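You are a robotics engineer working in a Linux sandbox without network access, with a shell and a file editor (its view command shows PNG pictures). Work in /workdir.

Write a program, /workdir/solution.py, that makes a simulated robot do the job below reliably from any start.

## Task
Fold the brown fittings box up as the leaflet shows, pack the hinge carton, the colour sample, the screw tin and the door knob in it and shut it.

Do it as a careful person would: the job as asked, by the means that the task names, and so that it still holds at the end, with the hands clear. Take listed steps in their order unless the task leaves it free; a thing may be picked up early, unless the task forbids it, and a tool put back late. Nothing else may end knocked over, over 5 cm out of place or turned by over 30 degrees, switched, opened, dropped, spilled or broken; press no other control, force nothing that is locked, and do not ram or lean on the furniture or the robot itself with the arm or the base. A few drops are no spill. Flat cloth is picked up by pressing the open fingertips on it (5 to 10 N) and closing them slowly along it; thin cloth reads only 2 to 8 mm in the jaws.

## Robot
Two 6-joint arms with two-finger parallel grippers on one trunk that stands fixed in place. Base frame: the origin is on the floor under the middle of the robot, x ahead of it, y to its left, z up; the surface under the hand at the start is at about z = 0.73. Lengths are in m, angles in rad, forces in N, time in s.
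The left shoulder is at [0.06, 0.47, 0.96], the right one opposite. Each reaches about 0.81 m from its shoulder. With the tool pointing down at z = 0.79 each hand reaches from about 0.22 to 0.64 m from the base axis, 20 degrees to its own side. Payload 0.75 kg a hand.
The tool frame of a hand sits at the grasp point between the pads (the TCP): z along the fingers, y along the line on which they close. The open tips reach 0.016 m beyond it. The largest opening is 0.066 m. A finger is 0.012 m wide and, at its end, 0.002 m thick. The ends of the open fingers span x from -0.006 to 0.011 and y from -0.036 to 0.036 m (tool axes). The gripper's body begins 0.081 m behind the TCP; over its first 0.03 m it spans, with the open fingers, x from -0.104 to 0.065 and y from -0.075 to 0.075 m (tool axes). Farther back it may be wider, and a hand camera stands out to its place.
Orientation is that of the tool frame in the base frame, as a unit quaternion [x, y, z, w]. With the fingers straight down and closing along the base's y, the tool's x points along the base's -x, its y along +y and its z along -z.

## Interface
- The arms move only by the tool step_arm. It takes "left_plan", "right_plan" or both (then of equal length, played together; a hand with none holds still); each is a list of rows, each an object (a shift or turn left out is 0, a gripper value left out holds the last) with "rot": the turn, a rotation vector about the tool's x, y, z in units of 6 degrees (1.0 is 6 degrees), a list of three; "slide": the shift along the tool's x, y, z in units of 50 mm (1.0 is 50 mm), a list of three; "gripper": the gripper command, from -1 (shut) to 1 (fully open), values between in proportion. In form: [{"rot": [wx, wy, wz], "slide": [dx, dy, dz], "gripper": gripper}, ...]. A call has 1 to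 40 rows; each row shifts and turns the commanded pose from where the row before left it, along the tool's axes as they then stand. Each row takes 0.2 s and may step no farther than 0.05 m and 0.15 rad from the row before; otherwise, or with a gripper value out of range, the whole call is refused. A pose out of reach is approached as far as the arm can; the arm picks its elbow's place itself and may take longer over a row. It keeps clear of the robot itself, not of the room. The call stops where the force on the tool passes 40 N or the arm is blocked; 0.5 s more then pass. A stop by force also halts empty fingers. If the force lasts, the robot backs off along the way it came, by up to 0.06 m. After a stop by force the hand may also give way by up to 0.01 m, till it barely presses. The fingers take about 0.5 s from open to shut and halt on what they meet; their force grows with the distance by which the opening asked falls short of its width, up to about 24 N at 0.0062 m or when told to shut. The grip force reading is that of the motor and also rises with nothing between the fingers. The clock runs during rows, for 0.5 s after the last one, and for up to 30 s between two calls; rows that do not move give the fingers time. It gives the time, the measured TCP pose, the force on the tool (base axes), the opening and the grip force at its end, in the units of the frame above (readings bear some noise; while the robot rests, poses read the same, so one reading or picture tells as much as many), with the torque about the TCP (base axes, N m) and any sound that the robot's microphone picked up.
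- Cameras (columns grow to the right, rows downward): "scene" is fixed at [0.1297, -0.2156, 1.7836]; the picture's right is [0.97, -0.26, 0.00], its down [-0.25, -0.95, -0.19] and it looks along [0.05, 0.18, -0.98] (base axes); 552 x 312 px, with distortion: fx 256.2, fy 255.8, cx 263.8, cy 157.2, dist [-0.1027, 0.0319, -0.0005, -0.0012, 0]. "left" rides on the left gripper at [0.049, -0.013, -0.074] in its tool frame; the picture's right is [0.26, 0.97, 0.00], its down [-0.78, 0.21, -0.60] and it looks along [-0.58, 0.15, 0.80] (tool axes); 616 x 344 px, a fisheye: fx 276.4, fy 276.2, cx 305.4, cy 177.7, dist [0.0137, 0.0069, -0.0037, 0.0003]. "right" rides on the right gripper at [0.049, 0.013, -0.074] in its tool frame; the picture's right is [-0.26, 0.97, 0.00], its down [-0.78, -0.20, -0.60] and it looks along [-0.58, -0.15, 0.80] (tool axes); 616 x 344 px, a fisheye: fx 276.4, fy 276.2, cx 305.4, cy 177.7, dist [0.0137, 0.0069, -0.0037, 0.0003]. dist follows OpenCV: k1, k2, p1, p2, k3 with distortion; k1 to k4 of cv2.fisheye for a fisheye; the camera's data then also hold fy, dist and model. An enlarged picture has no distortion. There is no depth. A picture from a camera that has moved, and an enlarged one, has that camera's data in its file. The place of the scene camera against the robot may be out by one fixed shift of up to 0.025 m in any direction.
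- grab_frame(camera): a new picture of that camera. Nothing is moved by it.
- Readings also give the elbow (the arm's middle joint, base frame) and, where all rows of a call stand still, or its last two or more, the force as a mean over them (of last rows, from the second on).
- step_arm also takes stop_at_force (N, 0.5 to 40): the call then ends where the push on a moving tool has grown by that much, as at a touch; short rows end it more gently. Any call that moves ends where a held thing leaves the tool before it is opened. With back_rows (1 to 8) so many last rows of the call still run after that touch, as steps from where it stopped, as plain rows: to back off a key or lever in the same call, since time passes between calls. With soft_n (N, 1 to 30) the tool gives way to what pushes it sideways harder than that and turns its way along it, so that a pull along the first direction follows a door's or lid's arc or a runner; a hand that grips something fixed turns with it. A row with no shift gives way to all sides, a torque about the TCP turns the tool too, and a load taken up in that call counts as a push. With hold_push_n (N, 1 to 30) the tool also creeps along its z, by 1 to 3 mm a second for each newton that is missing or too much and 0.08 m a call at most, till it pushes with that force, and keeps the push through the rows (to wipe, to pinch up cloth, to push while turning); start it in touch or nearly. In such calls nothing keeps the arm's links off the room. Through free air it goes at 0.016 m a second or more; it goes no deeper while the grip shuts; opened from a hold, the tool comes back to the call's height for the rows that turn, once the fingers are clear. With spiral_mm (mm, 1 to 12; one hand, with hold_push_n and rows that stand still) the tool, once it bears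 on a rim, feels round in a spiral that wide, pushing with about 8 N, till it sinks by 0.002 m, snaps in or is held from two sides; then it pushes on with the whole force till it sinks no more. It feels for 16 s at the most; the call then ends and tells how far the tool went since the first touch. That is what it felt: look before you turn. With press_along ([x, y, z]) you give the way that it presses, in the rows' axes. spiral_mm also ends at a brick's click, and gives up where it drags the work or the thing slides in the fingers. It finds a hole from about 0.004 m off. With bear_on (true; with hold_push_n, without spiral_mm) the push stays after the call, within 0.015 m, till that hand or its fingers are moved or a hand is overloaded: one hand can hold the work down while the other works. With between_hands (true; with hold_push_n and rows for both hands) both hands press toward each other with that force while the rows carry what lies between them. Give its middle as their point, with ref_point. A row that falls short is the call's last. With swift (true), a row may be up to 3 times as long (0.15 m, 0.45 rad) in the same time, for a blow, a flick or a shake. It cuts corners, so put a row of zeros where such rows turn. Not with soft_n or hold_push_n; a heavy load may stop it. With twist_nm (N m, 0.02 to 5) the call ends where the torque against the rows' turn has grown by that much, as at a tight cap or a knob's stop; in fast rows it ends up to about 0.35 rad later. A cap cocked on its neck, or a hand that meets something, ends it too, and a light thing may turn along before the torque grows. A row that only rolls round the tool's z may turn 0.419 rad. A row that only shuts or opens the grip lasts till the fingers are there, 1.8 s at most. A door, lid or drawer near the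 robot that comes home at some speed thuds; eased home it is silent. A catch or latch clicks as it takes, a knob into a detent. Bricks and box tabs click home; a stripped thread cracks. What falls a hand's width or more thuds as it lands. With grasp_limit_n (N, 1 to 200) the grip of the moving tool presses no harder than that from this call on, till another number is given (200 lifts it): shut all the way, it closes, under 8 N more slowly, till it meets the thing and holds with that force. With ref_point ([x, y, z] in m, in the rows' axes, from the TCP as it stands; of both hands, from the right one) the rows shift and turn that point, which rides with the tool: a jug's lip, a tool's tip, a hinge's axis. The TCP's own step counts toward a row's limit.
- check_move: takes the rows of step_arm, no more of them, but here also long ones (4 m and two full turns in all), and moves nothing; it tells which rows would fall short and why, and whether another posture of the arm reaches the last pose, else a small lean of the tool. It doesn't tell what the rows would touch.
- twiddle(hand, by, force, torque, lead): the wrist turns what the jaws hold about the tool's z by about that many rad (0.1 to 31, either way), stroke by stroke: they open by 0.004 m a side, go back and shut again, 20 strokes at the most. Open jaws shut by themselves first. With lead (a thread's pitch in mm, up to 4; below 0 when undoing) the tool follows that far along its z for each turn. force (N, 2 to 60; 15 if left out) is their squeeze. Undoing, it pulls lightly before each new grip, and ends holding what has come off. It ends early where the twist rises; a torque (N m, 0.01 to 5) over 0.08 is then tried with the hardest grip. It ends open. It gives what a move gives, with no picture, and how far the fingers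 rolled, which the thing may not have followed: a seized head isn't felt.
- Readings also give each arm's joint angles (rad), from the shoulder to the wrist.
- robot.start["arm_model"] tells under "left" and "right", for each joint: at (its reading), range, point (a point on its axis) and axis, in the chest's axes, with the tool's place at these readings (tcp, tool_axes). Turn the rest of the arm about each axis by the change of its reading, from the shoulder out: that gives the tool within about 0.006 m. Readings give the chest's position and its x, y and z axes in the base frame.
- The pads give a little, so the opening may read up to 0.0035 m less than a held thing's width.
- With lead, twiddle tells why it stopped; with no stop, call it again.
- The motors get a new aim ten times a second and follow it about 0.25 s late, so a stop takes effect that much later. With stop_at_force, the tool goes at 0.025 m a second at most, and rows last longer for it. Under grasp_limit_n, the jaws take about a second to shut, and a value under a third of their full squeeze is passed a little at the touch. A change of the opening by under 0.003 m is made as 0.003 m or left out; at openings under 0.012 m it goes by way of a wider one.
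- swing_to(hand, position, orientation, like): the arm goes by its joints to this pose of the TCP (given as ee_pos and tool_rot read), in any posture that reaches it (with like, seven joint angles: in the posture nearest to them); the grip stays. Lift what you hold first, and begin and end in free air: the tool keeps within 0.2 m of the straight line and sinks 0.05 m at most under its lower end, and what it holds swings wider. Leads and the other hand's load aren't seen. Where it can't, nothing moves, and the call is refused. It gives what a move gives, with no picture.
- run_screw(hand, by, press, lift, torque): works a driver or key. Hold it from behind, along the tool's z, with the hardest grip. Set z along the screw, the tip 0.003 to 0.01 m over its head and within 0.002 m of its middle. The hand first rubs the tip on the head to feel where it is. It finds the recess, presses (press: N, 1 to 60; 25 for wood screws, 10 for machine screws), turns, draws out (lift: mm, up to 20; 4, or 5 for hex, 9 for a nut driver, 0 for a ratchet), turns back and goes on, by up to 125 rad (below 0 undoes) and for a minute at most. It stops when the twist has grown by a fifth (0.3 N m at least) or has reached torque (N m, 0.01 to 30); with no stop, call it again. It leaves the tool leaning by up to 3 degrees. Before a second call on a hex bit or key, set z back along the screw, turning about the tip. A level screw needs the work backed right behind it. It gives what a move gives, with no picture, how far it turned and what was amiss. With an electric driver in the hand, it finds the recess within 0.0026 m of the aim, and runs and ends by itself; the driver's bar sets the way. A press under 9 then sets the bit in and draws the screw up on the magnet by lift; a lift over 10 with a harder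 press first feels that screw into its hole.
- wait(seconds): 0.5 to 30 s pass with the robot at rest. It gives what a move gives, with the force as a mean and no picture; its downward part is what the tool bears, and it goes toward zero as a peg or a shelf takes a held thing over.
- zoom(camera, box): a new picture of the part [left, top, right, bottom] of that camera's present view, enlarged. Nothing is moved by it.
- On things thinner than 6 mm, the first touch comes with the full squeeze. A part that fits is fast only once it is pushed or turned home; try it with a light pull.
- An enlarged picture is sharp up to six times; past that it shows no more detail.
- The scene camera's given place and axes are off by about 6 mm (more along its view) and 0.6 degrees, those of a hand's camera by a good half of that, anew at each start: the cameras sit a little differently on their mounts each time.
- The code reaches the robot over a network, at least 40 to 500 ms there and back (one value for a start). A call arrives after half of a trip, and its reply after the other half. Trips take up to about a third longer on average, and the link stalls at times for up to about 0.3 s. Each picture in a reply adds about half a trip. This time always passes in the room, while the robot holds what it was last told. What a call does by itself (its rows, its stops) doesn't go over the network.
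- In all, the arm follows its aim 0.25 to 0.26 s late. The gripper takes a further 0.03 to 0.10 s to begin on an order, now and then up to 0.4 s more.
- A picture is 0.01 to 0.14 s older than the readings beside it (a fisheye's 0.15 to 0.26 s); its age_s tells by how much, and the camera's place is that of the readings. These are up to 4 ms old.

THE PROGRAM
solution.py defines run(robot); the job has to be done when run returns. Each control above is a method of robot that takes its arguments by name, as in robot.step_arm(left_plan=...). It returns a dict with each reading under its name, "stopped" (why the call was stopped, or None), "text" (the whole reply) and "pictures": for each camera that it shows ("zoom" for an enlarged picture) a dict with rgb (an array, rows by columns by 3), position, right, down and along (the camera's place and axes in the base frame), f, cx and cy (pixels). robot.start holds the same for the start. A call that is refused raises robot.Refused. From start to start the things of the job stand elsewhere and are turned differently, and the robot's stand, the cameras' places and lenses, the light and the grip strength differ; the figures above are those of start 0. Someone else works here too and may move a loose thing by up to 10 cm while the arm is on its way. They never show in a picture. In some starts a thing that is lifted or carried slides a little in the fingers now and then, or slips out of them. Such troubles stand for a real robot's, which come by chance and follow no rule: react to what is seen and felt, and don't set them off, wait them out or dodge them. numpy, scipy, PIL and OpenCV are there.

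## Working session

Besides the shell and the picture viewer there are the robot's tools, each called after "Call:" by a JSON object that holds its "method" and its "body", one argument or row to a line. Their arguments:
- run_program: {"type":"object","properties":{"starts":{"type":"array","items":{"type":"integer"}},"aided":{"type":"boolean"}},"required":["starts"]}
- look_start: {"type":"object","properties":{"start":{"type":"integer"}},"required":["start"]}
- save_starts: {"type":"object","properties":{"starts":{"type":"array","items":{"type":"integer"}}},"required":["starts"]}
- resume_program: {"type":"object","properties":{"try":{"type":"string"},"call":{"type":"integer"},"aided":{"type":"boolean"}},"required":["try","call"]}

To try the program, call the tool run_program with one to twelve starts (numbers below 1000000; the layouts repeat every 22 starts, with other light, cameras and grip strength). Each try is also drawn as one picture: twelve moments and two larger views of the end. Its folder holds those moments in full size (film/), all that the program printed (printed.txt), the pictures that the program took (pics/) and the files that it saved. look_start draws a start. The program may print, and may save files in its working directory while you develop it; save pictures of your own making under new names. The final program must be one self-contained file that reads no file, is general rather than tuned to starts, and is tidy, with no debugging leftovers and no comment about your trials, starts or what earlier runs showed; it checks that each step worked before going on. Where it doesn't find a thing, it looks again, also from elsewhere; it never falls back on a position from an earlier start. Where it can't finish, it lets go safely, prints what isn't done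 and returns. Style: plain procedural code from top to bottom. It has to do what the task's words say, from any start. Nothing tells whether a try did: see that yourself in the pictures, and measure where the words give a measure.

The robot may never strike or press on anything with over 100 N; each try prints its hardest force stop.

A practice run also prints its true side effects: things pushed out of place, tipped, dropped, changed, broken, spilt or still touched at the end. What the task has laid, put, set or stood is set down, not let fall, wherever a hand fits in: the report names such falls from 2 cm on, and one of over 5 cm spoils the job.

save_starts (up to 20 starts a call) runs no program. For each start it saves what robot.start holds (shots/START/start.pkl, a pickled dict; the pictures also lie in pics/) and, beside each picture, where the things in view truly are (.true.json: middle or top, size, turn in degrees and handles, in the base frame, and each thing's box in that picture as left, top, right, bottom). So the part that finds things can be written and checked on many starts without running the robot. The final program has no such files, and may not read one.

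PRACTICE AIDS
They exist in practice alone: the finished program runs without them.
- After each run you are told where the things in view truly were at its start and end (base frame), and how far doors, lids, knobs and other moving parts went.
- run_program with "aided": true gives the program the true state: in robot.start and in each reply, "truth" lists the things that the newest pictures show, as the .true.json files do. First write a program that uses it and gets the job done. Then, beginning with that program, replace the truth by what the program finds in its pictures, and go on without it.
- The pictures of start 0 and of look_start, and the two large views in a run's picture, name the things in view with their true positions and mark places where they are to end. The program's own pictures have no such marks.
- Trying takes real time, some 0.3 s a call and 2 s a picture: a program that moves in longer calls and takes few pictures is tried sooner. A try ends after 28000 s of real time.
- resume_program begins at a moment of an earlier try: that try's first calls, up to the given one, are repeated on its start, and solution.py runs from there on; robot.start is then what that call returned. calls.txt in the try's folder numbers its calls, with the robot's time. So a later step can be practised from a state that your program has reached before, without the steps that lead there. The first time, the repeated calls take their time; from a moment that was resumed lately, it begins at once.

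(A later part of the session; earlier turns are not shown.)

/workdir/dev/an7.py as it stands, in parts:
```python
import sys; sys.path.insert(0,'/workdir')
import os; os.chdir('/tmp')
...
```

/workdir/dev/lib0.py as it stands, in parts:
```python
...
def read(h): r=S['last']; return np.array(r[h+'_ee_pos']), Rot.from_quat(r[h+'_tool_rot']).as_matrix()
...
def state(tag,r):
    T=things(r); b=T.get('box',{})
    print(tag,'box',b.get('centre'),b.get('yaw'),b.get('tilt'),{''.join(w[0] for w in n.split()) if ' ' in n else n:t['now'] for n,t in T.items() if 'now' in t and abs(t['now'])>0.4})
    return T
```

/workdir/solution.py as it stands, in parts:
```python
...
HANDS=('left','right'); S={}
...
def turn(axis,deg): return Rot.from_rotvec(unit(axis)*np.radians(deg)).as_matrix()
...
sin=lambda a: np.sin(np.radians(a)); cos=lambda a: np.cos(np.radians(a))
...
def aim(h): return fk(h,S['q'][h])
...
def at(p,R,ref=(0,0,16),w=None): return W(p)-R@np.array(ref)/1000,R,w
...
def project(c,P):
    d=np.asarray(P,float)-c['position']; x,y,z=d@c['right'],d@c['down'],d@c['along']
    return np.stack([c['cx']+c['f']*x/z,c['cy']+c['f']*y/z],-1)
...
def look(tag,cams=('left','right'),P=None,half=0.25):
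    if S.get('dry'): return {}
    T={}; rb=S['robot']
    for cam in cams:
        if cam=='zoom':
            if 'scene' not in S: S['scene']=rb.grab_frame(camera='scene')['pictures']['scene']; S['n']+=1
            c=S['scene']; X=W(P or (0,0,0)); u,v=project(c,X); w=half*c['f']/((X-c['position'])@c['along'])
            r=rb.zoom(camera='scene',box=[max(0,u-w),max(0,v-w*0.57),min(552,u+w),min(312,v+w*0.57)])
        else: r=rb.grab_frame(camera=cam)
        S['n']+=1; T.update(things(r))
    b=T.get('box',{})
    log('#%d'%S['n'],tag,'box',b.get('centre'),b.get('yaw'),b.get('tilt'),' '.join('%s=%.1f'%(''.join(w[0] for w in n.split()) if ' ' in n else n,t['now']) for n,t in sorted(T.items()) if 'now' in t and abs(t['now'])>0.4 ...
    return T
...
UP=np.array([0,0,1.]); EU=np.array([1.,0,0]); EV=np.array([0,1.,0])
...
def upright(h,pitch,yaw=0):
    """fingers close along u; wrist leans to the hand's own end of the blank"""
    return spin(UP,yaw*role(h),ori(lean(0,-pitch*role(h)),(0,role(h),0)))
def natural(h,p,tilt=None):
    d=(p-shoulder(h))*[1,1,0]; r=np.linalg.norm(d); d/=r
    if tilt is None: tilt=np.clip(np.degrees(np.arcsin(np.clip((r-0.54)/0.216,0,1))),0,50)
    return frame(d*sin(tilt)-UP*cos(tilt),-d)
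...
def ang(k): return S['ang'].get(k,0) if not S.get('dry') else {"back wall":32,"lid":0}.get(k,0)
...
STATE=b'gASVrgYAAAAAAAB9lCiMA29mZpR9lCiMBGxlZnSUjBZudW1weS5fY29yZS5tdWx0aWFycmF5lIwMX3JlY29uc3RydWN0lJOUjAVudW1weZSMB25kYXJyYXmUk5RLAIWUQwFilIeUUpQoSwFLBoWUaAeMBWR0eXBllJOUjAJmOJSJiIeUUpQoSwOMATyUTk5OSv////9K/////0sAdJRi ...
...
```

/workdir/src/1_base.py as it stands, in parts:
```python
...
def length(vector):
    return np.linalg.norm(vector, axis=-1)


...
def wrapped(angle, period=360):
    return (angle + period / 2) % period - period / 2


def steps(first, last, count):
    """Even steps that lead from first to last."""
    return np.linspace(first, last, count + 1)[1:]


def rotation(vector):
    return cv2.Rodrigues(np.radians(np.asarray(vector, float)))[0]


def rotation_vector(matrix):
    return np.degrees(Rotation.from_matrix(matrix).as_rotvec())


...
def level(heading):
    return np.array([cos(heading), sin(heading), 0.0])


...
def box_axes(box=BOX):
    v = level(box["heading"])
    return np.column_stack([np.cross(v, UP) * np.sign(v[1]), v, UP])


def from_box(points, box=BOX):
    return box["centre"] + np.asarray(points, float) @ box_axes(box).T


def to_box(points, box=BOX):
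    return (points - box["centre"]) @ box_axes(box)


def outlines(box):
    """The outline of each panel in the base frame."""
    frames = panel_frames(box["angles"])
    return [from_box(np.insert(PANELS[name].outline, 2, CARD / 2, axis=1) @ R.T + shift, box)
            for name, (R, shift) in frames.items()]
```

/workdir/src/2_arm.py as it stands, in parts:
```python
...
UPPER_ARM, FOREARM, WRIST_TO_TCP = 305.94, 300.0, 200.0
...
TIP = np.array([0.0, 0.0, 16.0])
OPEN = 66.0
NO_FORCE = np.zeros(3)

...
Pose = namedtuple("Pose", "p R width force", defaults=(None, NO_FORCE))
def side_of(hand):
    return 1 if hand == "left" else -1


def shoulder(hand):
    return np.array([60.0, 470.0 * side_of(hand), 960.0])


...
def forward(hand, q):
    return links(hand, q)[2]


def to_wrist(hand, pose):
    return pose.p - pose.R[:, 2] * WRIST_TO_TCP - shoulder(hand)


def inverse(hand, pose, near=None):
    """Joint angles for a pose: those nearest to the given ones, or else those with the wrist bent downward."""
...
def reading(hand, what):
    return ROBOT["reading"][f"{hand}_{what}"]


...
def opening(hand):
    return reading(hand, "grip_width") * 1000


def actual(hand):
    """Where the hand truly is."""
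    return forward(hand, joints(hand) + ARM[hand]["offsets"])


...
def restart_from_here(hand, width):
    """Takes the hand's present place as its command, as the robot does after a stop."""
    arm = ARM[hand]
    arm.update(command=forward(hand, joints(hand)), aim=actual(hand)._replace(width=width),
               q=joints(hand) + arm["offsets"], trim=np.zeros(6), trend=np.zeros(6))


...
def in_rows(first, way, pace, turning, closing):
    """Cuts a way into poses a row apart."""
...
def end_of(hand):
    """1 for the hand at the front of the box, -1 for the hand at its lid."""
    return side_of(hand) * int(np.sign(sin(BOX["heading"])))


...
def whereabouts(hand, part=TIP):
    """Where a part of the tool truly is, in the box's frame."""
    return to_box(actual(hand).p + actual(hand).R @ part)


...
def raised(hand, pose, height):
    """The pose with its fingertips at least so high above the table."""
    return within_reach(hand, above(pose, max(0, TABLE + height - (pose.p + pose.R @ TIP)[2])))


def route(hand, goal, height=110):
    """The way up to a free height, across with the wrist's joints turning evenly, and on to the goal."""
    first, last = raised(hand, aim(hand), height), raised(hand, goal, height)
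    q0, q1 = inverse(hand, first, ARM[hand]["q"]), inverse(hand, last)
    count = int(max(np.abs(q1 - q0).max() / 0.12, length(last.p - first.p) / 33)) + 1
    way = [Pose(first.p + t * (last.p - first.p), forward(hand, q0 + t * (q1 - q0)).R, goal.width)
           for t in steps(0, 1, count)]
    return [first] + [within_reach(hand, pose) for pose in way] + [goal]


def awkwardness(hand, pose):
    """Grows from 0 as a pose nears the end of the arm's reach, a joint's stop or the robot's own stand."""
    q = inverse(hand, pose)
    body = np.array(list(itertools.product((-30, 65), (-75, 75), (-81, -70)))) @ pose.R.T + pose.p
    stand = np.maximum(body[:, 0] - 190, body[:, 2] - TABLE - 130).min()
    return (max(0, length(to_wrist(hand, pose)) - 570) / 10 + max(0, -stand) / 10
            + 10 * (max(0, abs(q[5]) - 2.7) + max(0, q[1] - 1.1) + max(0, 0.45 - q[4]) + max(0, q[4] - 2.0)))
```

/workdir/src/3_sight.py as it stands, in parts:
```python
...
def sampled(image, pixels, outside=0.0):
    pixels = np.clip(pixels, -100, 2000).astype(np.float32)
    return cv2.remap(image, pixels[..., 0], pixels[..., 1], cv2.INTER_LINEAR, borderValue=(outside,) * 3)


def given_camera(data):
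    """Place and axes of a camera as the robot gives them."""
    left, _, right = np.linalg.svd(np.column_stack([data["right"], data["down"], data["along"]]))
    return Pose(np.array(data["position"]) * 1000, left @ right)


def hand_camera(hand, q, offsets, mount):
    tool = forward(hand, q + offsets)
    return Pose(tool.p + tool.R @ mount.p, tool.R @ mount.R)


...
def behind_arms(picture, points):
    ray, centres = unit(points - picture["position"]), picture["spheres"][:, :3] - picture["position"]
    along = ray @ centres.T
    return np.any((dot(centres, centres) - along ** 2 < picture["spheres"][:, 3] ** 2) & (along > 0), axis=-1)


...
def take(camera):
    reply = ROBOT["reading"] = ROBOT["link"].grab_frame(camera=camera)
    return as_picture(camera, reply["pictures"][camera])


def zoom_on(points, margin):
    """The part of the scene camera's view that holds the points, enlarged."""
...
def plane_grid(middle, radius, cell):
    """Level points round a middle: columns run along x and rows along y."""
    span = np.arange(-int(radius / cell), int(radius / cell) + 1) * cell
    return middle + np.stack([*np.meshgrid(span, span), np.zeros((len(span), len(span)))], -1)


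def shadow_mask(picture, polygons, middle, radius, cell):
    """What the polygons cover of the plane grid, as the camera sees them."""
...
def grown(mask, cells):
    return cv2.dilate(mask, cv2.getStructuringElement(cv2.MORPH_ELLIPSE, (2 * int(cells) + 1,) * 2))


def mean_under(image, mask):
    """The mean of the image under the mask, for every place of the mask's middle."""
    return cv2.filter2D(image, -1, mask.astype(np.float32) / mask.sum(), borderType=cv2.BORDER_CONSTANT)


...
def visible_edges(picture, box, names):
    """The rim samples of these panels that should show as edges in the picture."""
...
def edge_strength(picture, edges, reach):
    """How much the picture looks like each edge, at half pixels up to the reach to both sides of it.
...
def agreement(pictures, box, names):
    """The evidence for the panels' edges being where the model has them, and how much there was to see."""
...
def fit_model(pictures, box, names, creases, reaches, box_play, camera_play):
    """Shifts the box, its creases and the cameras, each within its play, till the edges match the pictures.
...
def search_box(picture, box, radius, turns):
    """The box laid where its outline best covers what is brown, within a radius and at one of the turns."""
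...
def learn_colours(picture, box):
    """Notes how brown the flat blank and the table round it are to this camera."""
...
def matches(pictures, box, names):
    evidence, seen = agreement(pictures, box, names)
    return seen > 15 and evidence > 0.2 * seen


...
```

```bash
cd /workdir/src; cat > 4_survey.py <<'E'
# ---------------------------------------------------------------- finding the box and calibrating

WORK_MIDDLE = np.array([440.0, 0.0, TABLE])

# Where each hand looks at its own end of the blank: u, v toward that end, distance, pitch, roll, twist.
CALIBRATION_VIEWS = ((0, 0, 330, 10, -10, 0), (0, 40, 200, 45, 0, 0), (-90, 20, 220, 10, 15, 60),
                     (-60, 20, 230, 5, 0, 120), (90, 40, 210, 45, -20, 80), (90, 10, 210, 15, -40, -10),
                     (60, 20, 220, 25, -30, -90), (-80, 40, 200, 35, 10, -70))


def begin(robot):
    ROBOT.update(link=robot, reading=robot.start, clicks=0)
    CAMERA["scene"] = {"error": np.zeros(6)}
    BOX.clear()
    PLACES.clear()
    for hand in HANDS:
        ARM[hand] = {"offsets": np.zeros(6)}
        restart_from_here(hand, OPEN)
        tool, camera = actual(hand), given_camera(robot.start["pictures"][hand])
        CAMERA[hand] = {"mount": Pose(tool.R.T @ (camera.p - tool.p), tool.R.T @ camera.R)}


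def stand_aside(x=70, y=190):
    """Takes both hands back over the robot's stand, out of the scene camera's way."""
    points = {hand: np.array([x, y * side_of(hand), 1010.0]) for hand in HANDS}
    move({hand: route(hand, Pose(point, natural(hand, point), OPEN), 260) for hand, point in points.items()})


def in_sight(distance):
    """The point of the tool's frame, at a distance from the hand's camera, that the fingers do not hide."""
    return np.array([49 - 0.36 * distance, 0, distance - 74])


def align_scene_camera(picture):
    """Corrects the scene camera so that it shows the blank where BOX has it."""
    given = given_camera(ROBOT["link"].start["pictures"]["scene"])
    fit_model([picture], dict(BOX), NAMES, {}, (20, 12, 8, 5, 3, 2), (0.01, 0.01, 0.01), (15, 0.6))
    CAMERA["scene"]["error"] = np.array([*(picture["position"] - given.p),
                                         *rotation_vector(picture["axes"] @ given.R.T)])


def find_blank():
    """Finds the flat blank with the scene camera."""
    for place in ((70, 190), (200, 480), (70, 190)):
        stand_aside(*place)
        box = {"centre": WORK_MIDDLE, "heading": 1.0, "angles": dict.fromkeys(NAMES[1:], 0.0)}
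        box = search_box(zoom_on(WORK_MIDDLE + np.outer((1, -1), 330 * V), 260), box, 300, range(0, 360, 3))
        picture = zoom_on(np.vstack(outlines(box)), 45)
        try:
            learn_colours(picture, box)
        except RuntimeError:
            continue
        fit_model([picture], box, NAMES, {}, (20, 12, 8, 5, 3), (30, 30, 5), (10, 0.3))
        if matches([picture], box, NAMES):
            BOX.update(box)
            return align_scene_camera(picture)
    raise RuntimeError("the flat box is not to be found")


def sighting(hand, first):
    """The hand camera's pose against the blank as its picture shows it, with a weighting. None if unclear."""
    picture, box = take(hand), dict(BOX)
    if first:
        box = search_box(picture, box, 70, range(-8, 9, 2))
        learn_colours(picture, box)
    information = fit_model([picture], box, NAMES, {}, (30, 20, 12, 8, 5, 3, 2), (0.01, 0.01, 0.01), (15, 3))
    if not matches([picture], box, NAMES):
        return None
    covariance = np.linalg.inv(information[3:, 3:]) + np.diag(np.repeat((0.5, 0.12), 3) ** 2)
    back = turn(UP, -box["heading"])
    return (hand, picture["joints"], Pose(back @ (picture["position"] - box["centre"]), back @ picture["axes"]),
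            np.linalg.cholesky(np.linalg.inv(covariance)).T)


def adjust_arms(sightings, box, mounts):
    """Finds the joint offsets, camera mounts and place of the blank that best explain the sightings."""
    play = np.array([20, 20, 2] + ([0.015, 0.01, 0.015, 0.035, 0.035, 0.035] + [3] * 3 + [0.35] * 3) * 2)

    def unpacked(x):
        values = dict(zip(HANDS, (x * play)[3:].reshape(2, 12)))
        return (box["centre"] + (*(x * play)[:2], 0), box["heading"] + x[2] * play[2],
                {hand: (y[:6], Pose(mounts[hand].p + y[6:9], rotation(y[9:]) @ mounts[hand].R))
                 for hand, y in values.items()})

    def misfit(x):
        centre, heading, arms = unpacked(x)
        errors, ahead = [x], turn(UP, heading)
        for hand, q, seen, weighting in sightings:
            camera = hand_camera(hand, q, *arms[hand])
            error = weighting @ (*(camera.p - centre - ahead @ seen.p), *rotation_vector(camera.R @ (ahead @ seen.R).T))
            errors.append(error / (1 + error @ error / 25) ** 0.35)
        return np.concatenate(errors)

    centre, heading, arms = unpacked(least_squares(misfit, np.zeros(len(play)), ftol=1e-5).x)
    BOX.update(centre=centre, heading=heading)
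    for hand, (offsets, mount) in arms.items():
        q = ARM[hand]["q"] + offsets - ARM[hand]["offsets"]
        ARM[hand].update(offsets=offsets, q=q, aim=forward(hand, q)._replace(width=aim(hand).width))
        CAMERA[hand]["mount"] = mount


def calibration_pose(hand, u, v, distance, pitch, roll, twist):
    end = end_of(hand)
    R = upright(hand, pitch, roll) @ turn(UP, twist * side_of(hand))
    return raised(hand, at((u, 110 + v if end > 0 else -230 - v, 0), R, in_sight(distance), OPEN), 80)


def calibrate():
    """Learns from views of the flat blank how far the arms and cameras lie from where they are read."""
    mounts = {hand: CAMERA[hand]["mount"] for hand in HANDS}
    for _ in range(3):
        find_blank()
        box, sightings = dict(BOX), []
        for view in CALIBRATION_VIEWS:
            poses = {hand: calibration_pose(hand, *view) for hand in HANDS}
            poses = {hand: pose for hand, pose in poses.items() if awkwardness(hand, pose) < 2}
            if poses:
                move({hand: route(hand, pose, 80) for hand, pose in poses.items()}, still=2)
                seen = [sighting(hand, all(s[0] != hand for s in sightings)) for hand in poses]
                sightings += filter(None, seen)
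                adjust_arms(sightings, box, mounts)
        stand_aside()
        picture = zoom_on(np.vstack(outlines(box)), 45)
        if matches([picture], box, NAMES) and all(sum(s[0] == hand for s in sightings) >= 5 for hand in HANDS):
            ahead = turn(UP, BOX["heading"] - box["heading"])
            picture.update(position=BOX["centre"] + ahead @ (picture["position"] - box["centre"]),
                           axes=ahead @ picture["axes"])
            return align_scene_camera(picture)
    raise RuntimeError("the cameras and arms cannot be brought to agree")


# ---------------------------------------------------------------- finding the things to pack

# Size, colour, gripping force, and the place in the box: u, and v toward the end of the hand that packs it.
Item = namedtuple("Item", "size colour force place")
ITEMS = {"hinge carton": Item((82, 46, 23), "blue", 10, (36, 24)),
         "colour sample": Item((66, 44, 18), "black", 10, (-36, 32)),
         "screw tin": Item((43, 43, 21), "red", 12, (-36, 36)),
         "door knob": Item((30, 30, 23), "brass", 12, (36, 45))}


def is_round(name):
    return ITEMS[name].size[0] == ITEMS[name].size[1]


def footprint(name, centre, heading):
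    long, wide, _ = ITEMS[name].size
    if is_round(name):
        return centre + np.array([level(a) for a in range(0, 360, 20)]) * long / 2
    return centre + np.array([(1, 1, 0), (-1, 1, 0), (-1, -1, 0), (1, -1, 0)]) * (long, wide, 0) / 2 @ turn(UP, -heading)


def likeness(colours, kind):
    """From 0 to 1, how far each of the colours is of the kind."""
    red, green, blue = cv2.split(colours)
    warm, yellow = (red - green) / (red + green + 8), (green - blue) / (green + blue + 8)
    cold = (blue - red) / (blue + red + 8)
    light = np.log(colours.mean(2) + 8)
    measure = {"blue": (cold - 0.08) / 0.12, "red": (warm - yellow - 0.08) / 0.1, "brass": (yellow - warm - 0.18) / 0.1,
               "black": np.minimum((np.percentile(light, 75) - light - 0.2) / 0.25, (0.2 - np.abs(cold)) / 0.06)}
    return np.clip(measure[kind], 0, 1)


def search_item(picture, name, middle, radius, cell):
    """The middle and heading of a thing within a radius of a point, and how well it matches there."""
    height, size = ITEMS[name].size[2], 75
    middle = np.array([*middle[:2], TABLE + height / 2])
    grid = plane_grid(middle, radius + size, cell)
    like = likeness(sampled(picture["colour"], project(picture, grid)), ITEMS[name].colour)
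    allowed = (length(grid - middle) <= radius) & (grid[..., 0] > 190) & ~behind_arms(picture, grid)
    best = (middle, 0.0, -1.0)
    for heading in [0] if is_round(name) else np.arange(0, 180, 3 * cell):
        layers = [footprint(name, middle + UP * height * t, heading) for t in np.linspace(-0.5, 0.5, 5)]
        mask = shadow_mask(picture, layers, middle, size, cell)
        rim = mask & grown(1 - mask, 9 / cell)
        score = mean_under(like, rim) - mean_under(like, grown(mask, 9 / cell) - mask)
        if ITEMS[name].colour == "black":  # it bears a white label
            label = shadow_mask(picture, [middle + (layers[-1] - middle) * (0.35, 0.35, 1)], middle, size, cell)
            score -= 0.3 * mean_under(like, label)
        score = np.where(allowed, score, -1)
        if score.max() > best[2]:
            best = grid.reshape(-1, 3)[score.argmax()], float(heading), score.max()
    return best


def spot_item(picture, name, middle, radius):
    """Notes in PLACES where the picture shows the thing, if it does."""
    rough = search_item(picture, name, middle, radius, 3)[0]
    centre, heading, score = search_item(picture, name, rough, 12, 1)
    if score > 0.45:
        PLACES[name] = centre, heading
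    return score > 0.45


def survey(names):
    """Looks for things all over the table: with the scene camera, then from elsewhere with the hands'."""
    stand_aside()
    missing = list(names)
    for y in (300, -370, 0):
        middle = WORK_MIDDLE + y * V
        picture = zoom_on(middle[None], 300) if missing else None
        missing = [name for name in missing if not spot_item(picture, name, middle, 310)]
    for y, x in itertools.product((400, 150, -150, -450), (330, 550)):
        if missing:
            hand, middle = HANDS[y < 0], np.array([x, y, TABLE])
            R = natural(hand, middle)
            move({hand: route(hand, raised(hand, Pose(middle - R @ in_sight(400), R, OPEN), 260), 260)}, still=2)
            picture = take(hand)
            missing = [name for name in missing if not spot_item(picture, name, middle, 220)]
            stand_aside()
    if missing:
        raise RuntimeError(f"not to be found: {', '.join(missing)}")


E
cat > /workdir/dev/debug.py <<'E'

# ================================================================ development only
import pickle, os, sys, time, traceback, base64, zlib
np.set_printoptions(precision=1, suppress=True, linewidth=200)
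LOG = open('log.txt', 'w'); DEV = {'n': 0, 'truth': {}, 'rec': 0, 'dry': False, 'cheat': False}
def log(*a): print(*a, file=LOG); LOG.flush()
class Link:
    def __init__(s, r): s.r = r; s.start = r.start; s.Refused = r.Refused; note(r.start)
    def __getattr__(s, k):
        def call(**kw):
            r = getattr(s.r, k)(**kw); DEV['n'] += 1; note(r)
            if k == 'step_arm':
                extra = [l for l in r['text'].split('\n') if not l.startswith(('left', 'right', 'chest', 'time_s', 'stops so far'))]
                if extra: log('   !!', str(extra)[:130])
            return r
        return call
def note(r):
    DEV['t'] = r.get('time_s', DEV.get('t', 0))
    for t in r.get('truth', []):
        n = t['name'].replace('brown fittings box', '').strip() or 'box'
        DEV['truth'][n] = dict(t, n=DEV['n'])
def true_box(fresh=4):
    T = DEV['truth']
    if 'box' not in T: return None
    b = T['box']; heading = b['yaw'] - 90; c = np.array([*b['centre'][:2], 0.73]) * 1000
    m = np.sign(sin(heading)); ang = {}
    for n, t in T.items():
        if 'now' in t and t['n'] >= DEV['n'] - fresh:
            n = n.replace('lid wing', 'wing').replace('lid flap', 'flap').replace('left', 'far' if m > 0 else 'near').replace('right', 'near' if m > 0 else 'far')
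            ang[n] = t['now']
    return {'centre': c, 'heading': heading, 'angles': ang}
def short(n): return ''.join(w[0] for w in n.split()) if ' ' in n else n
def compare(tag, names=()):
    t = true_box(); s = '#%d t%.0f %s box %.0f %.0f %.1f' % (DEV['n'], DEV['t'], tag, *BOX['centre'][:2], BOX['heading'])
    if t:
        s += ' err %.1f %.1f %.1f ' % (*(BOX['centre'] - t['centre'])[:2], wrapped(BOX['heading'] - t['heading']))
        s += ' '.join('%s=%.0f(%.1f)' % (short(n), BOX['angles'][n], a) for n, a in t['angles'].items() if n in names or abs(a - BOX['angles'][n]) > 4)
    else: s += ' ' + ' '.join('%s=%.0f' % (short(n), BOX['angles'][n]) for n in names)
    log(s); return t
def snapshot(): return dict(ARM=ARM, CAMERA=CAMERA, BOX=BOX, PLACES=PLACES, truth=DEV['truth'], n=DEV['n'], clicks=ROBOT['clicks'], scene={k: v for k, v in ROBOT['link'].start['pictures']['scene'].items() if k != 'rgb'})
def plain(x):
    if isinstance(x, Pose): return ('Pose', tuple(x))
    if isinstance(x, dict): return {k: plain(v) for k, v in x.items()}
    return x
def unplain(x):
    if isinstance(x, tuple) and len(x) == 2 and isinstance(x[0], str) and x[0] == 'Pose': return Pose(*x[1])
    if isinstance(x, dict): return {k: unplain(v) for k, v in x.items()}
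    return x
def mark(tag):
    report(tag)
    if DEV['dry']: return
    pickle.dump(plain(snapshot()), open('state_%s.pkl' % tag, 'wb')); log('MARK', tag, 'call', DEV['n'], 't%.0f' % DEV['t'])
def load_state(st):
    st = unplain(st)
    for k in ('ARM', 'CAMERA', 'BOX', 'PLACES'): globals()[k].clear(); globals()[k].update(st[k])
    DEV.update(truth=st['truth'], n=st['n']); return st
def restore(robot):
    st = load_state(pickle.loads(base64.b64decode(STATE))); ROBOT.update(link=robot, reading=robot.start, clicks=st['clicks'])
    robot.start = dict(robot.start, pictures={'scene': dict(st['scene'], rgb=np.zeros((312, 552, 3), np.uint8))})
    if DEV['dry']: move({h: [aim(h)] for h in HANDS})
def rep(tag, h, part=TIP):
    if DEV['dry']: return
    a = aim(h); p = whereabouts(h, part)
    log('  ', tag, h[0], 'tip', p, 'err', p - to_box(a.p + a.R @ part), 'F', (box_axes().T @ reading(h, 'wrist_force')).round(), 'w %.1f' % opening(h))
_as_picture = as_picture; RAW = []
def as_picture(camera, data):
    p = _as_picture(camera, data)
    if data is not ROBOT['link'].start['pictures']['scene']: RAW.append((camera, data, {k: v for k, v in ROBOT['reading'].items() if 'joint' in k}))
    del RAW[:-6]; return p
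def record(kind, before, count, **more):
    DEV['rec'] += 1
    pics = [(c, dict(d, rgb=cv2.imencode('.png', d['rgb'])[1].tobytes()), r) for c, d, r in RAW[-count:]]
    pickle.dump(dict(state=before, pics=pics, truth=true_box(), things=dict(DEV['truth']), **more), open('rec_%03d_%s.pkl' % (DEV['rec'], kind), 'wb'))
def frozen(): return pickle.loads(pickle.dumps(plain(snapshot())))
_look = look
def look(*groups, hands=HANDS):
    names = [n for g in groups for n in g]
    if DEV['dry']:
        BOX['angles'] = {**BOX['angles'], **{n: DRY[n].pop(0) if len(DRY[n]) > 1 else DRY[n][0] for n in names}}; return
    before = frozen(); RAW.clear()
    try: _look(*groups, hands=hands)
    except RuntimeError as e:
        log('   look failed', e)
        if not DEV['cheat']: record('look', before, 6, groups=groups); raise
    record('look', before, 6, groups=groups); t = compare('look', names)
    if DEV['cheat'] and t:
        BOX['angles'] = {**BOX['angles'], **t['angles']}
        if length(BOX['centre'] - t['centre']) > 2.5 or abs(wrapped(BOX['heading'] - t['heading'])) > 1.2: BOX.update(centre=t['centre'], heading=t['heading']); log('   (pose from truth)')
_sighting = sighting
def sighting(hand, first):
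    before = frozen(); s = _sighting(hand, first); record('calib', before, 1)
    if s is None: log('   no sighting', hand)
    return s
_spot_item = spot_item
def spot_item(picture, name, middle, radius):
    before = frozen(); ok = _spot_item(picture, name, middle, radius); t = DEV['truth'].get(name)
    if picture is not DEV.get('pic'): record('item', before, 1, name=name, middle=middle, radius=radius); DEV['pic'] = picture
    if ok: log('   spot', name, picture['camera'], PLACES[name][0][:2], *(('err', PLACES[name][0][:2] - np.array(t['centre'][:2]) * 1000, round(wrapped(PLACES[name][1] - t['yaw'], 180)) * (not is_round(name))) if t else ()))
    return ok
# ---- design-time clearance model
BODY = np.array([[-30, 30, -75, 75, -111, -81], [-35, 35, -35, 35, -200, -111], [-120, -30, -24, 24, -145, -85], [30, 68, -33, 33, -105, -70], [-28, 28, -63, 63, -81, -50]], float)
GRID = np.vstack([np.stack(np.meshgrid(*[np.linspace(b[2 * i], b[2 * i + 1], 4) for i in range(3)]), -1).reshape(-1, 3) for b in BODY[:4]])
def hand_points(w): return np.vstack([GRID, [[x * (6 + 22 * t), s * (w / 2 + o * (2 + 28 * t)), 16 - 71 * t] for t in np.linspace(0, 1, 5) for s in (1, -1) for x in (1, -1) for o in (0, 1)]])
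def watch():
    pts = {h: aim(h).p + hand_points(aim(h).width) @ aim(h).R.T for h in HANDS}; best = 1e9
    for h, o in (HANDS, HANDS[::-1]):
        L = (pts[h] - aim(o).p) @ aim(o).R; d = np.maximum(BODY[None, :, 0::2] - L[:, None], L[:, None] - BODY[None, :, 1::2])
        best = min(best, (length(np.maximum(d, 0)) + np.minimum(d.max(2), 0)).min())
    out = {'hands': best}
    for h in HANDS:
        q = ARM[h]['q']; n = h[0]
        out[n + 'table'] = pts[h][:256, 2].min() - TABLE; out[n + 'plat'] = np.maximum(pts[h][:, 0] - 160, pts[h][:, 2] - 830).min()
        out[n + 'reach'] = 606 - length(to_wrist(h, aim(h))); out[n + 'q4'] = abs(q[4]) * 50
        out.update({n + 'lim%d' % j: 100 * min(q[j] - JOINT_RANGE[j, 0], JOINT_RANGE[j, 1] - q[j]) for j in range(6)})
        if BOX: DEV.setdefault('low', []).append(to_box(pts[h][pts[h][:, 2] < TABLE + 35]))
    m = DEV.setdefault('min', {})
    for k, v in out.items(): m[k] = min(m.get(k, 1e9), v)
def report(tag):
    if DEV['dry']: log('==', tag, {k: round(v) for k, v in DEV.pop('min', {}).items() if v < 18}, 'rows', DEV.pop('rows', 0))
_move = move
def move(ways, pace=35, turning=8, closing=30, still=0, **options):
    if not DEV['dry']: return _move(ways, pace, turning, closing, still, **options)
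    rows = {h: in_rows(aim(h), way, pace, turning, closing) for h, way in ways.items()}; n = max(map(len, rows.values()))
    for i in range(n):
        for h, poses in rows.items():
            pose = poses[min(i, len(poses) - 1)]; q = inverse(h, pose, ARM[h]['q'])
            if np.abs(q - ARM[h]['q']).max() > 0.35: log('   jump', h, q - ARM[h]['q'])
            ARM[h].update(q=q, aim=pose)
        watch()
    DEV['rows'] = DEV.get('rows', 0) + n + still + 3
    ROBOT['reading'] = {h + k: v for h in HANDS for k, v in (('_joint angles', np.insert(ARM[h]['q'] - ARM[h]['offsets'], 2, 0)), ('_grip_width', max(aim(h).width, DEV.get('held', 2)) / 1000), ('_wrist_force', np.zeros(3)), ('_grasp_force', 10))}
_wait = wait
def wait(seconds):
    if not DEV['dry']: _wait(seconds)
def run(robot):
    try: trial(robot if DEV['dry'] else Link(robot))
    except Exception: log(traceback.format_exc()[-900:])
    log('END t%.0f calls %d cpu %.0f' % (DEV.get('t', 0), DEV['n'], time.process_time()))
E
cat > /workdir/mk.sh <<'E'
#!/bin/bash
# usage: mk.sh trial.py [state.pkl]   builds a development solution.py
cd /workdir; python3 - "$@" <<'P'
import sys,base64,glob
s=''.join(open(f).read() for f in sorted(glob.glob('src/[0-9]*.py')))
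if 'def run(robot)' in s: s+='\nfinal_run=run\n'
s+=open('dev/debug.py').read()
if len(sys.argv)>2: s+='STATE=%r\n'%base64.b64encode(open(sys.argv[2],'rb').read())
open('solution.py','w').write(s+open(sys.argv[1]).read())
P
E
cat > /workdir/dev/t1.py <<'E'
def trial(robot):
    begin(robot); calibrate(); compare('calibrated')
    for h in HANDS: log(h, 'off', np.degrees(ARM[h]['offsets']), 'mount', CAMERA[h]['mount'].p, 'colours %.2f %.2f' % (CAMERA[h]['card'], CAMERA[h]['table']))
    log('scene', CAMERA['scene']); survey(ITEMS); mark('surveyed')
E
cd /workdir; ./mk.sh dev/t1.py; cat > dev/off.py <<'E'
"""offline helpers"""
import sys,os,pickle,json,glob; os.chdir('/tmp'); sys.path[:0]=['/workdir']
import solution as m; from solution import *
class Fake:
    def __init__(s,start): s.start=start; s.queue=[]
    def next(s,key):
        c,d,r=s.queue.pop(0); return dict(r,pictures={key:d})
    def zoom(s,**k): return s.next('zoom')
    def grab_frame(s,camera): return s.next(camera)
def shot(k):
    s=pickle.load(open(f'/workdir/shots/{k}/start.pkl','rb')); s['truth']=json.load(open(f'/workdir/shots/{k}/pics/000_scene.true.json'))['things']; DEV['truth'].clear(); note(s); return s
def load(f):
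    r=pickle.load(open(f,'rb')); st=load_state(r['state'])
    r['pics']=[(c,dict(d,rgb=cv2.imdecode(np.frombuffer(d['rgb'],np.uint8),1)),q) for c,d,q in r['pics']]
    ROBOT.update(link=Fake({'pictures':{'scene':dict(st['scene'],rgb=np.zeros((312,552,3),np.uint8))}}),reading=r['pics'][0][2],clicks=0); ROBOT['link'].queue=list(r['pics']); return r
def pictures(r):
    out=[]
    for c,d,q in r['pics']: ROBOT['reading']=q; out.append(m._as_picture(c,d))
    return out
def drawn(p,box=None,fx=1.0):
    im=cv2.resize(np.clip(p['colour'],0,255).astype(np.uint8)[:,:,::-1],None,fx=fx,fy=fx,interpolation=cv2.INTER_CUBIC)
    if box:
        e=visible_edges(p,box,NAMES)
        if len(e['point']):
            s,b,h=edge_strength(p,e,1)
            for (x,y),fr,st,hi in zip(e['pixel'],e['free'],s.max(1),h.any(1)):
                cv2.circle(im,(int((x+.5)*fx),int((y+.5)*fx)),1,(160,160,160) if hi else (0,0,255) if st<0.35 else (0,255,0) if fr else (255,255,0),-1)
    return im
def sheet(ims,cols,out='/workdir/view/a.png'):
    H,W=max(i.shape[0] for i in ims),max(i.shape[1] for i in ims); ims=[cv2.copyMakeBorder(i,0,H-i.shape[0],0,W-i.shape[1],0) for i in ims]
    while len(ims)%cols: ims.append(ims[0]*0)
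    cv2.imwrite(out,np.vstack([np.hstack(ims[i:i+cols]) for i in range(0,len(ims),cols)]))
E
cat > /tmp/r.py <<'E'
import sys; sys.path.insert(0,'/workdir/dev'); from off import *
import time
for run,k in (('005_start9',9),('005_start17',17)):
    am,data=pickle.load(open(f'/workdir/runs/{run}/calib.pkl','rb')); s=shot(k); link=Fake(s); begin(link); t=true_box()
    ROBOT['reading']=data[0][2]; p=m._as_picture('scene',data[0][1]); t0=time.time()
    box={"centre": WORK_MIDDLE, "heading": 1.0, "angles": dict.fromkeys(NAMES[1:], 0.0)}
    box=search_box(p,box,300,range(0,360,3)); print(box['centre'],box['heading'],t['centre'],t['heading'],time.time()-t0)
    learn_colours(p,box); fit_model([p], box, NAMES, {}, (20, 12, 8, 5, 3), (30, 30, 5), (10, 0.3)); print(agreement([p],box,NAMES),CAMERA['scene'],box['centre']); BOX.update(box); ims=[drawn(p,box)]
    mounts={h:CAMERA[h]['mount'] for h in HANDS}; S=[]; L=[d for d in data[1:] if d[0]=='left']; R=[d for d in data[1:] if d[0]=='right']
    for i,pair in enumerate(zip(L,R)):
        for h,c,r,b in pair:
            link.queue=[(h,c,r)]; S+=filter(None,[m._sighting(h,all(x[0]!=h for x in S))])
        adjust_arms(S,box,mounts)
        if i in(0,3,7,20): print(i,len(S),BOX['centre']-t['centre'],'%.1f'%wrapped(BOX['heading']-t['heading']),*[np.degrees(ARM[h]['offsets']) for h in HANDS],'%.0f'%(time.time()-t0))
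    for h,c,r,b in (L[2],R[4]): ROBOT['reading']=r; ims.append(drawn(m._as_picture(h,c),BOX))
sheet(ims,3)
E
python3 /tmp/r.py
```

```text
[440.  76. 730.] 94.0 [454.  73. 730.] -265.0 1.5859899520874023
(np.float64(96.27420318389278), np.float64(190.62359471792612)) {'error': array([0., 0., 0., 0., 0., 0.]), 'card': np.float32(0.14332464), 'table': np.float32(-0.010933767)} [437.1  77.2 730. ]
0 2 [4.  4.8 0. ] 0.5 [ 0.1  0.1  0.1 -1.1  0.3  0.8] [-0.3 -0.  -0.2  1.2 -1.4 -0.5] 2
3 8 [4.6 3.6 0. ] 0.3 [-0.3  0.2 -0.2 -0.7 -0.  -0.1] [-0.2  0.  -0.5  1.7 -0.9 -0.8] 3
7 16 [3.2 4.1 0. ] 0.3 [-0.3  0.2 -0.1 -0.8  0.  -0. ] [-0.1  0.  -0.5  1.9 -1.  -0.9] 4
[432.   8. 730.] 271.0 [450.   1. 730.] -88.0 1.683497667312622
(np.float64(106.81020250364625), np.float64(203.82788654373735)) {'error': array([0., 0., 0., 0., 0., 0.]), 'card': np.float32(0.15690906), 'table': np.float32(0.0066492865)} [433.3   6.7 730. ]
0 2 [-3.  -2.6  0. ] -1.8 [-1.4 -0.3 -0.1  3.5  0.1  3. ] [ 0.5 -0.1  0.5 -1.1 -0.1  1.9] 2
3 8 [-5.6 -3.9  0. ] 0.0 [-0.4 -0.2 -0.3  2.9  1.1  5.6] [ 0.3  0.2 -0.  -0.2  0.4  1. ] 3
7 16 [-2.5 -2.6  0. ] 0.3 [-0.6 -0.1 -0.4  2.8  1.3  5.8] [ 0.2  0.  -0.1 -0.4  0.8  0.8] 4
20 42 [-0.6 -1.6  0. ] 0.4 [-0.9 -0.  -0.5  2.8  1.3  5.6] [ 0.1  0.2 -0.4 -0.4  0.9  0.7] 13
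```

```bash
cd /workdir; cat > /tmp/r.py <<'E'
import sys; sys.path.insert(0,'/workdir/dev'); from off import *
DEV['dry']=True
for k in range(22):
    s=shot(k); begin(Fake(s)); t=true_box(); BOX.update(t,angles=dict.fromkeys(NAMES[1:],0.)); m.stand_aside(); report('aside'); out=[]; Q=[]
    for view in CALIBRATION_VIEWS:
        poses = {hand: calibration_pose(hand, *view) for hand in HANDS}; out.append('/'.join('%.0f'%awkwardness(h,p) for h,p in poses.items()))
        poses = {hand: pose for hand, pose in poses.items() if awkwardness(hand, pose) < 2}
        if poses: m.move({hand: route(hand, pose, 80) for hand, pose in poses.items()}, still=2)
        if k in(9,): print(view,*[np.degrees(ARM[h]['q']).round() for h in HANDS])
    m.stand_aside(); report('%d %s'%(k,' '.join(out)))
print(''.join(l for l in open('log.txt') if 'aside {}' not in l))
E
python3 /tmp/r.py
```

```text
(0, 0, 330, 10, -10, 0) [ 26.  -2. 112.   4.  57. -61.] [ 24.   8. 100.   7.  60. -74.]
(0, 40, 200, 45, 0, 0) [   0.   25.  118.   63.   52. -132.] [   4.   35.   98.   53.   62. -125.]
(-90, 20, 220, 10, 15, 60) [  26.   26.   95.   18.   68. -126.] [  26.   35.   78.   15.   77. -132.]
(-60, 20, 230, 5, 0, 120) [  26.   26.   95.   18.   68. -126.] [  26.   35.   78.   15.   77. -132.]
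(90, 40, 210, 45, -20, 80) [  1.  30. 110.  75.  45. 128.] [  4.  41.  88.  63.  53. 140.]
(90, 10, 210, 15, -40, -10) [  34.   19.  129. -129.   14.   79.] [  4.  41.  88.  63.  53. 140.]
(60, 20, 220, 25, -30, -90) [  34.   19.  129. -129.   14.   79.] [ 24.  19. 124.  84.  15. -67.]
(-80, 40, 200, 35, 10, -70) [ 11.  15. 128.  52.  49. -41.] [ 11.  24. 112.  44.  58. -39.]
== 0 0/0 0/0 0/0 3/0 0/0 2/0 1/5 0/2 {'lq4': 15, 'llim3': 17} rows 366
== 1 0/0 0/0 0/0 3/4 0/0 3/1 3/2 0/0 {'rq4': 13} rows 317
   jump right [ 0.  -0.1 -0.  -0.3 -0.1  0.4]
   jump right [ 0.  -0.1 -0.  -0.7 -0.1  0.7]
   jump right [ 0.  -0.1 -0.1 -0.7  0.1  0.7]
   jump right [ 0.  -0.   0.  -0.5 -0.   0.4]
   jump right [ 0.  -0.   0.  -0.7 -0.   0.6]
   jump right [ 0.  -0.   0.  -0.6  0.   0.5]
== 2 0/0 0/5 0/0 0/0 0/0 3/2 0/4 0/4 {'rq4': 4, 'rlim3': -323, 'rlim5': -337} rows 301
== 3 0/0 0/0 0/0 3/1 0/0 7/1 1/4 0/0 {} rows 334
== 4 0/0 0/0 0/0 2/4 0/0 1/3 3/2 0/0 {'lq4': 16, 'rq4': 13} rows 302
== 5 0/0 0/0 0/0 0/2 0/0 1/5 3/0 0/0 {} rows 354
== 6 0/0 0/0 0/0 2/3 0/0 1/4 3/1 0/0 {} rows 328
== 7 0/0 0/0 0/0 4/1 0/0 4/0 2/2 0/2 {'lq4': 15} rows 327
== 8 0/0 0/0 0/0 3/3 0/0 2/4 4/1 0/0 {} rows 229
== 9 0/0 0/0 0/0 3/4 0/0 2/4 3/2 0/0 {'lq4': 13, 'rq4': 13} rows 301
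== 10 0/0 0/0 0/0 0/1 0/0 0/6 3/0 0/0 {} rows 361
== 11 0/0 0/0 0/0 0/3 0/0 0/0 7/1 0/0 {'rq4': 17} rows 348
   jump right [ 0.  -0.3 -0.1 -0.3  0.2  0.5]
== 12 0/0 1/5 1/0 3/0 2/0 1/4 0/8 0/2 {'lq4': 15, 'llim1': 14, 'rplat': -20, 'rlim2': 6} rows 269
== 13 0/0 0/0 0/0 0/3 0/0 0/3 6/1 0/0 {} rows 332
== 14 0/0 0/0 0/0 2/4 0/0 2/4 3/1 0/0 {'lq4': 15, 'rq4': 15} rows 299
== 15 0/0 0/0 0/0 0/0 0/0 4/0 0/0 0/2 {'rq4': 18} rows 362
== 16 0/0 0/0 0/0 4/4 0/0 3/2 3/3 0/0 {} rows 193
== 17 0/0 0/0 0/0 4/3 0/0 2/3 2/3 0/0 {'lq4': 14} rows 236
== 18 0/0 0/0 0/0 1/4 0/0 1/2 7/1 0/0 {'lq4': 18, 'rq4': 15, 'rlim3': -9} rows 363
== 19 0/0 0/0 0/0 3/4 0/0 2/3 3/3 0/0 {'lq4': 14} rows 268
== 20 0/0 0/0 0/0 0/0 0/0 0/3 2/0 0/0 {'lq4': 13} rows 362
== 21 0/0 0/0 0/0 0/2 0/0 0/2 3/0 0/0 {'rq4': 13} rows 360
```

```bash
cd /workdir; python3 - <<'E'
import re
s=open('src/2_arm.py').read()
a=s.index('def route('); b=s.index('def awkwardness')
s=s[:a]+'''def route(hand, goal, height=110):
    """The way up to a free height, across with the wrist going straight and turning evenly, and on to the goal."""
    first, last = raised(hand, aim(hand), height), raised(hand, goal, height)
    q0, q1 = inverse(hand, first, ARM[hand]["q"]), inverse(hand, last)
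    count = int(max(length((q1 - q0)[3:]) / 0.13, length(last.p - first.p) / 30)) + 1
    way = [first]
    for t in steps(0, 1, count):
        q = q0 + t * (q1 - q0)
        wrist = shoulder(hand) + (1 - t) * to_wrist(hand, first) + t * to_wrist(hand, last)
        for _ in range(3):
            q[:3] = inverse(hand, Pose(wrist + WRIST_TO_TCP * UP, np.eye(3)))[:3]
            pose = forward(hand, q)
            wrist = wrist + UP * 0.8 * ((1 - t) * first.p[2] + t * last.p[2] - pose.p[2])
        way.append(pose._replace(width=goal.width))
    return way[:-1] + [last, goal]


'''+s[b:]
open('src/2_arm.py','w').write(s)
s=open('src/4_survey.py').read()
a=s.index('# Where each hand looks'); b=s.index('def begin')
s=s[:a]+'''# Where each hand looks at its own end of the blank: u, v toward that end, distance, tilt, sway and twist.
CALIBRATION_VIEWS = ((0, 0, 330, 0, 0, 0), (-80, 30, 220, -10, -15, 70), (-60, 30, 230, 10, 0, 135),
                     (70, 30, 210, 20, 25, 70), (0, 50, 200, 15, 45, -10), (70, 30, 220, 20, 20, -70),
                     (-70, 30, 210, 0, 10, -130), (-80, 40, 200, -15, 30, -40))


'''+s[b:]
a=s.index('def calibration_pose'); b=s.index('def calibrate')
s=s[:a]+'''def calibration_pose(hand, u, v, distance, tilt, sway, twist):
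    target = from_box((u, 110 + v if end_of(hand) > 0 else -230 - v, 0))
    R = natural(hand, target) @ turn(V, -tilt) @ turn(U, -sway * side_of(hand)) @ turn(UP, twist * side_of(hand))
    return raised(hand, Pose(target - R @ in_sight(distance), R, OPEN), 80)


'''+s[b:]
open('src/4_survey.py','w').write(s)
E
./mk.sh dev/t1.py; python3 /tmp/r.py
```

```text
(0, 0, 330, 0, 0, 0) [37. 11. 90.  0. 79.  0.] [37. 19. 79.  0. 82.  0.]
(-80, 30, 220, -10, -15, 70) [ 27.  29.  89.  12.  76. -88.] [ 26.  35.  78.  12.  80. -86.]
(-60, 30, 230, 10, 0, 135) [  36.   12.  109.    1.   49. -139.] [  35.   18.  100.    1.   52. -139.]
(70, 30, 210, 20, 25, 70) [ 46.  25. 103. -41.  49. -22.] [ 47.  29. 100. -49.  44. -14.]
(0, 50, 200, 15, 45, -10) [ 64.  36.  99. -47.  71.  75.] [ 62.  41.  88. -47.  73.  69.]
(70, 30, 220, 20, 20, -70) [ 49.  26. 101. -36.  47. 117.] [ 50.  30.  98. -44.  42. 125.]
(-70, 30, 210, 0, 10, -130) [ 51.  24.  97. -11.  62. 146.] [ 48.  30.  87. -11.  66. 144.]
(-80, 40, 200, -15, 30, -40) [ 62.  37.  85. -23.  83.  65.] [ 58.  43.  74. -23.  87.  62.]
== 0 0/0 0/0 0/0 0/0 0/6 0/0 0/0 0/2 {'rplat': -10} rows 208
== 1 0/0 0/0 0/0 0/0 0/0 0/0 0/0 0/0 {'hands': 17, 'llim4': 17} rows 203
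== 2 0/0 0/0 0/0 0/0 0/6 0/0 0/0 0/2 {'rplat': -20} rows 210
== 3 0/0 0/0 0/0 0/0 0/0 0/0 0/0 0/0 {} rows 204
== 4 0/0 0/0 0/0 0/0 0/0 0/0 0/0 0/0 {} rows 202
== 5 0/0 0/0 0/0 0/0 0/0 0/0 0/0 0/0 {} rows 205
== 6 0/0 0/0 0/0 0/0 0/0 0/0 0/0 0/0 {} rows 209
== 7 0/0 0/0 0/0 0/0 0/5 0/0 0/0 0/2 {'rplat': 12} rows 209
== 8 0/0 0/0 0/0 0/0 0/0 0/0 0/0 0/0 {'hands': 8} rows 199
== 9 0/0 0/0 0/0 0/0 0/0 0/0 0/0 0/0 {'hands': 16} rows 205
== 10 0/0 0/0 0/0 0/0 3/0 0/0 0/0 2/0 {} rows 207
== 11 0/0 0/0 0/0 0/0 6/6 0/0 0/0 2/2 {'lplat': -9, 'rplat': 1} rows 187
== 12 0/0 1/0 0/0 0/0 0/6 0/0 0/0 1/2 {'ltable': 4, 'rplat': -9} rows 340
== 13 0/0 0/0 0/0 0/0 5/0 0/0 0/0 2/0 {'lplat': 12} rows 209
== 14 0/0 0/0 0/0 0/0 0/0 0/0 0/0 0/0 {'hands': 16} rows 204
== 15 0/0 0/0 0/0 0/0 0/6 0/0 0/0 0/2 {'rplat': 3} rows 211
== 16 0/0 0/0 0/0 0/0 0/0 0/0 0/0 0/0 {'hands': 16} rows 199
== 17 0/0 0/0 0/0 0/0 0/0 0/0 0/0 0/0 {'hands': 16} rows 206
== 18 0/0 0/0 0/0 0/0 2/0 0/0 0/0 2/0 {} rows 209
== 19 0/0 0/0 0/0 0/0 0/0 0/0 0/0 0/0 {} rows 207
== 20 0/0 0/0 0/0 0/0 0/0 0/0 0/0 1/0 {} rows 207
== 21 0/0 0/0 0/0 0/0 3/0 0/0 0/0 2/0 {} rows 209
```

```bash
cd /workdir; sed -i 's/turn(U, -sway \* side_of(hand))/turn(U, sway * side_of(hand))/' src/4_survey.py; python3 - <<'E'
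s=open('/workdir/src/2_arm.py').read()
s=s.replace("""    body = np.array(list(itertools.product((-30, 65), (-75, 75), (-81, -70)))) @ pose.R.T + pose.p
    stand = np.maximum(body[:, 0] - 190, body[:, 2] - TABLE - 130).min()
""","""    body = HAND_CORNERS @ pose.R.T + pose.p
    stand = np.maximum(body[:, 0] - 185, body[:, 2] - TABLE - 125).min()
""").replace("""OPEN = 66.0
""","""HAND_CORNERS = np.array([(x, y * sign, z) for sign in (1, -1) for x, y, z in (
    (-30, 75, -81), (30, 75, -81), (68, 33, -70), (-120, 24, -85), (-120, 24, -145))])
OPEN = 66.0
""")
open('/workdir/src/2_arm.py','w').write(s)
s=open('/workdir/src/4_survey.py').read()
s=s.replace("""CALIBRATION_VIEWS = ((0, 0, 330, 0, 0, 0), (-80, 30, 220, -10, -15, 70), (-60, 30, 230, 10, 0, 135),
                     (70, 30, 210, 20, 25, 70), (0, 50, 200, 15, 45, -10), (70, 30, 220, 20, 20, -70),
                     (-70, 30, 210, 0, 10, -130), (-80, 40, 200, -15, 30, -40))""","""CALIBRATION_VIEWS = ((0, 10, 330, 0, 5, 0), (-60, 30, 230, -10, -12, -60), (-50, 30, 230, 10, 0, -135),
                     (70, 30, 210, 20, 25, -70), (-20, 50, 200, 15, 45, 20), (70, 30, 220, 20, 15, 80),
                     (-60, 30, 210, 0, 10, 125), (-80, 40, 200, -15, 30, 40))""").replace("awkwardness(hand, pose) < 2","awkwardness(hand, pose) < 1")
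open('/workdir/src/4_survey.py','w').write(s)
E
./mk.sh dev/t1.py; sed -i 's/pose) < 2/pose) < 1/' /tmp/r.py; python3 /tmp/r.py
```

```text
(0, 10, 330, 0, 5, 0) [30. 10. 91.  5. 79. -7.] [31. 18. 80.  5. 82. -6.]
(-60, 30, 230, -10, -12, -60) [ 52.  29.  86. -10.  78.  75.] [ 50.  36.  74. -10.  83.  73.]
(-50, 30, 230, 10, 0, -135) [ 42.  13. 107.  -1.  49. 139.] [ 41.  20.  98.  -1.  53. 139.]
(70, 30, 210, 20, 25, -70) [ 13.  25. 103.  41.  49.  22.] [ 15.  29. 100.  49.  44.  14.]
(-20, 50, 200, 15, 45, 20) [ -0.  34. 102.  47.  71. -87.] [  3.  39.  92.  47.  73. -81.]
(70, 30, 220, 20, 15, 80) [  13.   24.  102.   30.   43. -119.] [  15.   27.  100.   38.   37. -127.]
(-60, 30, 210, 0, 10, 125) [  29.   25.   96.   11.   62. -141.] [  28.   31.   85.   11.   66. -139.]
(-80, 40, 200, -15, 30, 40) [ 19.  37.  85.  23.  83. -65.] [ 18.  43.  74.  23.  87. -62.]
== 0 0/0 0/0 0/0 0/0 0/0 0/0 0/0 0/0 {} rows 197
== 1 0/0 0/0 0/0 0/0 0/0 0/0 0/0 0/0 {'llim4': 17} rows 202
== 2 0/0 0/0 0/0 0/0 0/0 0/0 0/0 0/0 {} rows 203
== 3 0/0 0/0 0/0 0/0 0/0 0/0 0/0 0/0 {} rows 207
== 4 0/0 0/0 0/0 0/0 0/0 0/0 0/0 0/0 {} rows 199
== 5 0/0 0/0 0/0 0/0 0/0 0/0 0/0 0/0 {} rows 206
== 6 0/0 0/0 0/0 0/0 0/0 0/1 0/0 0/0 {} rows 209
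== 7 0/0 0/0 0/0 0/0 0/0 0/0 0/0 0/0 {} rows 207
== 8 0/0 0/0 0/0 0/0 0/0 0/0 0/0 0/0 {} rows 212
== 9 0/0 0/0 0/0 0/0 0/0 0/0 0/0 0/0 {} rows 206
== 10 0/0 0/0 0/0 0/0 0/0 0/0 0/0 0/0 {} rows 209
== 11 0/0 0/0 0/0 0/0 0/0 0/0 0/0 0/0 {} rows 197
== 12 0/0 1/0 0/0 0/0 0/0 0/0 0/0 1/0 {'ltable': 2} rows 342
== 13 0/0 0/0 0/0 0/0 0/0 0/0 0/0 0/0 {} rows 201
== 14 0/0 0/0 0/0 0/0 0/0 0/0 0/0 0/0 {} rows 205
== 15 0/0 0/0 0/0 0/0 0/0 0/0 0/0 0/0 {} rows 204
== 16 0/0 0/0 0/0 0/0 0/0 0/0 0/0 0/0 {} rows 198
== 17 0/0 0/0 0/0 0/0 0/0 0/0 0/0 0/0 {} rows 201
== 18 0/0 0/0 0/0 0/0 0/0 0/0 0/0 0/0 {} rows 197
== 19 0/0 0/0 0/0 0/0 0/0 0/0 0/0 0/0 {} rows 203
== 20 0/0 0/0 0/0 0/0 0/0 0/0 0/0 0/0 {} rows 206
== 21 0/0 0/0 0/0 0/0 0/0 0/0 0/0 0/0 {} rows 201
```

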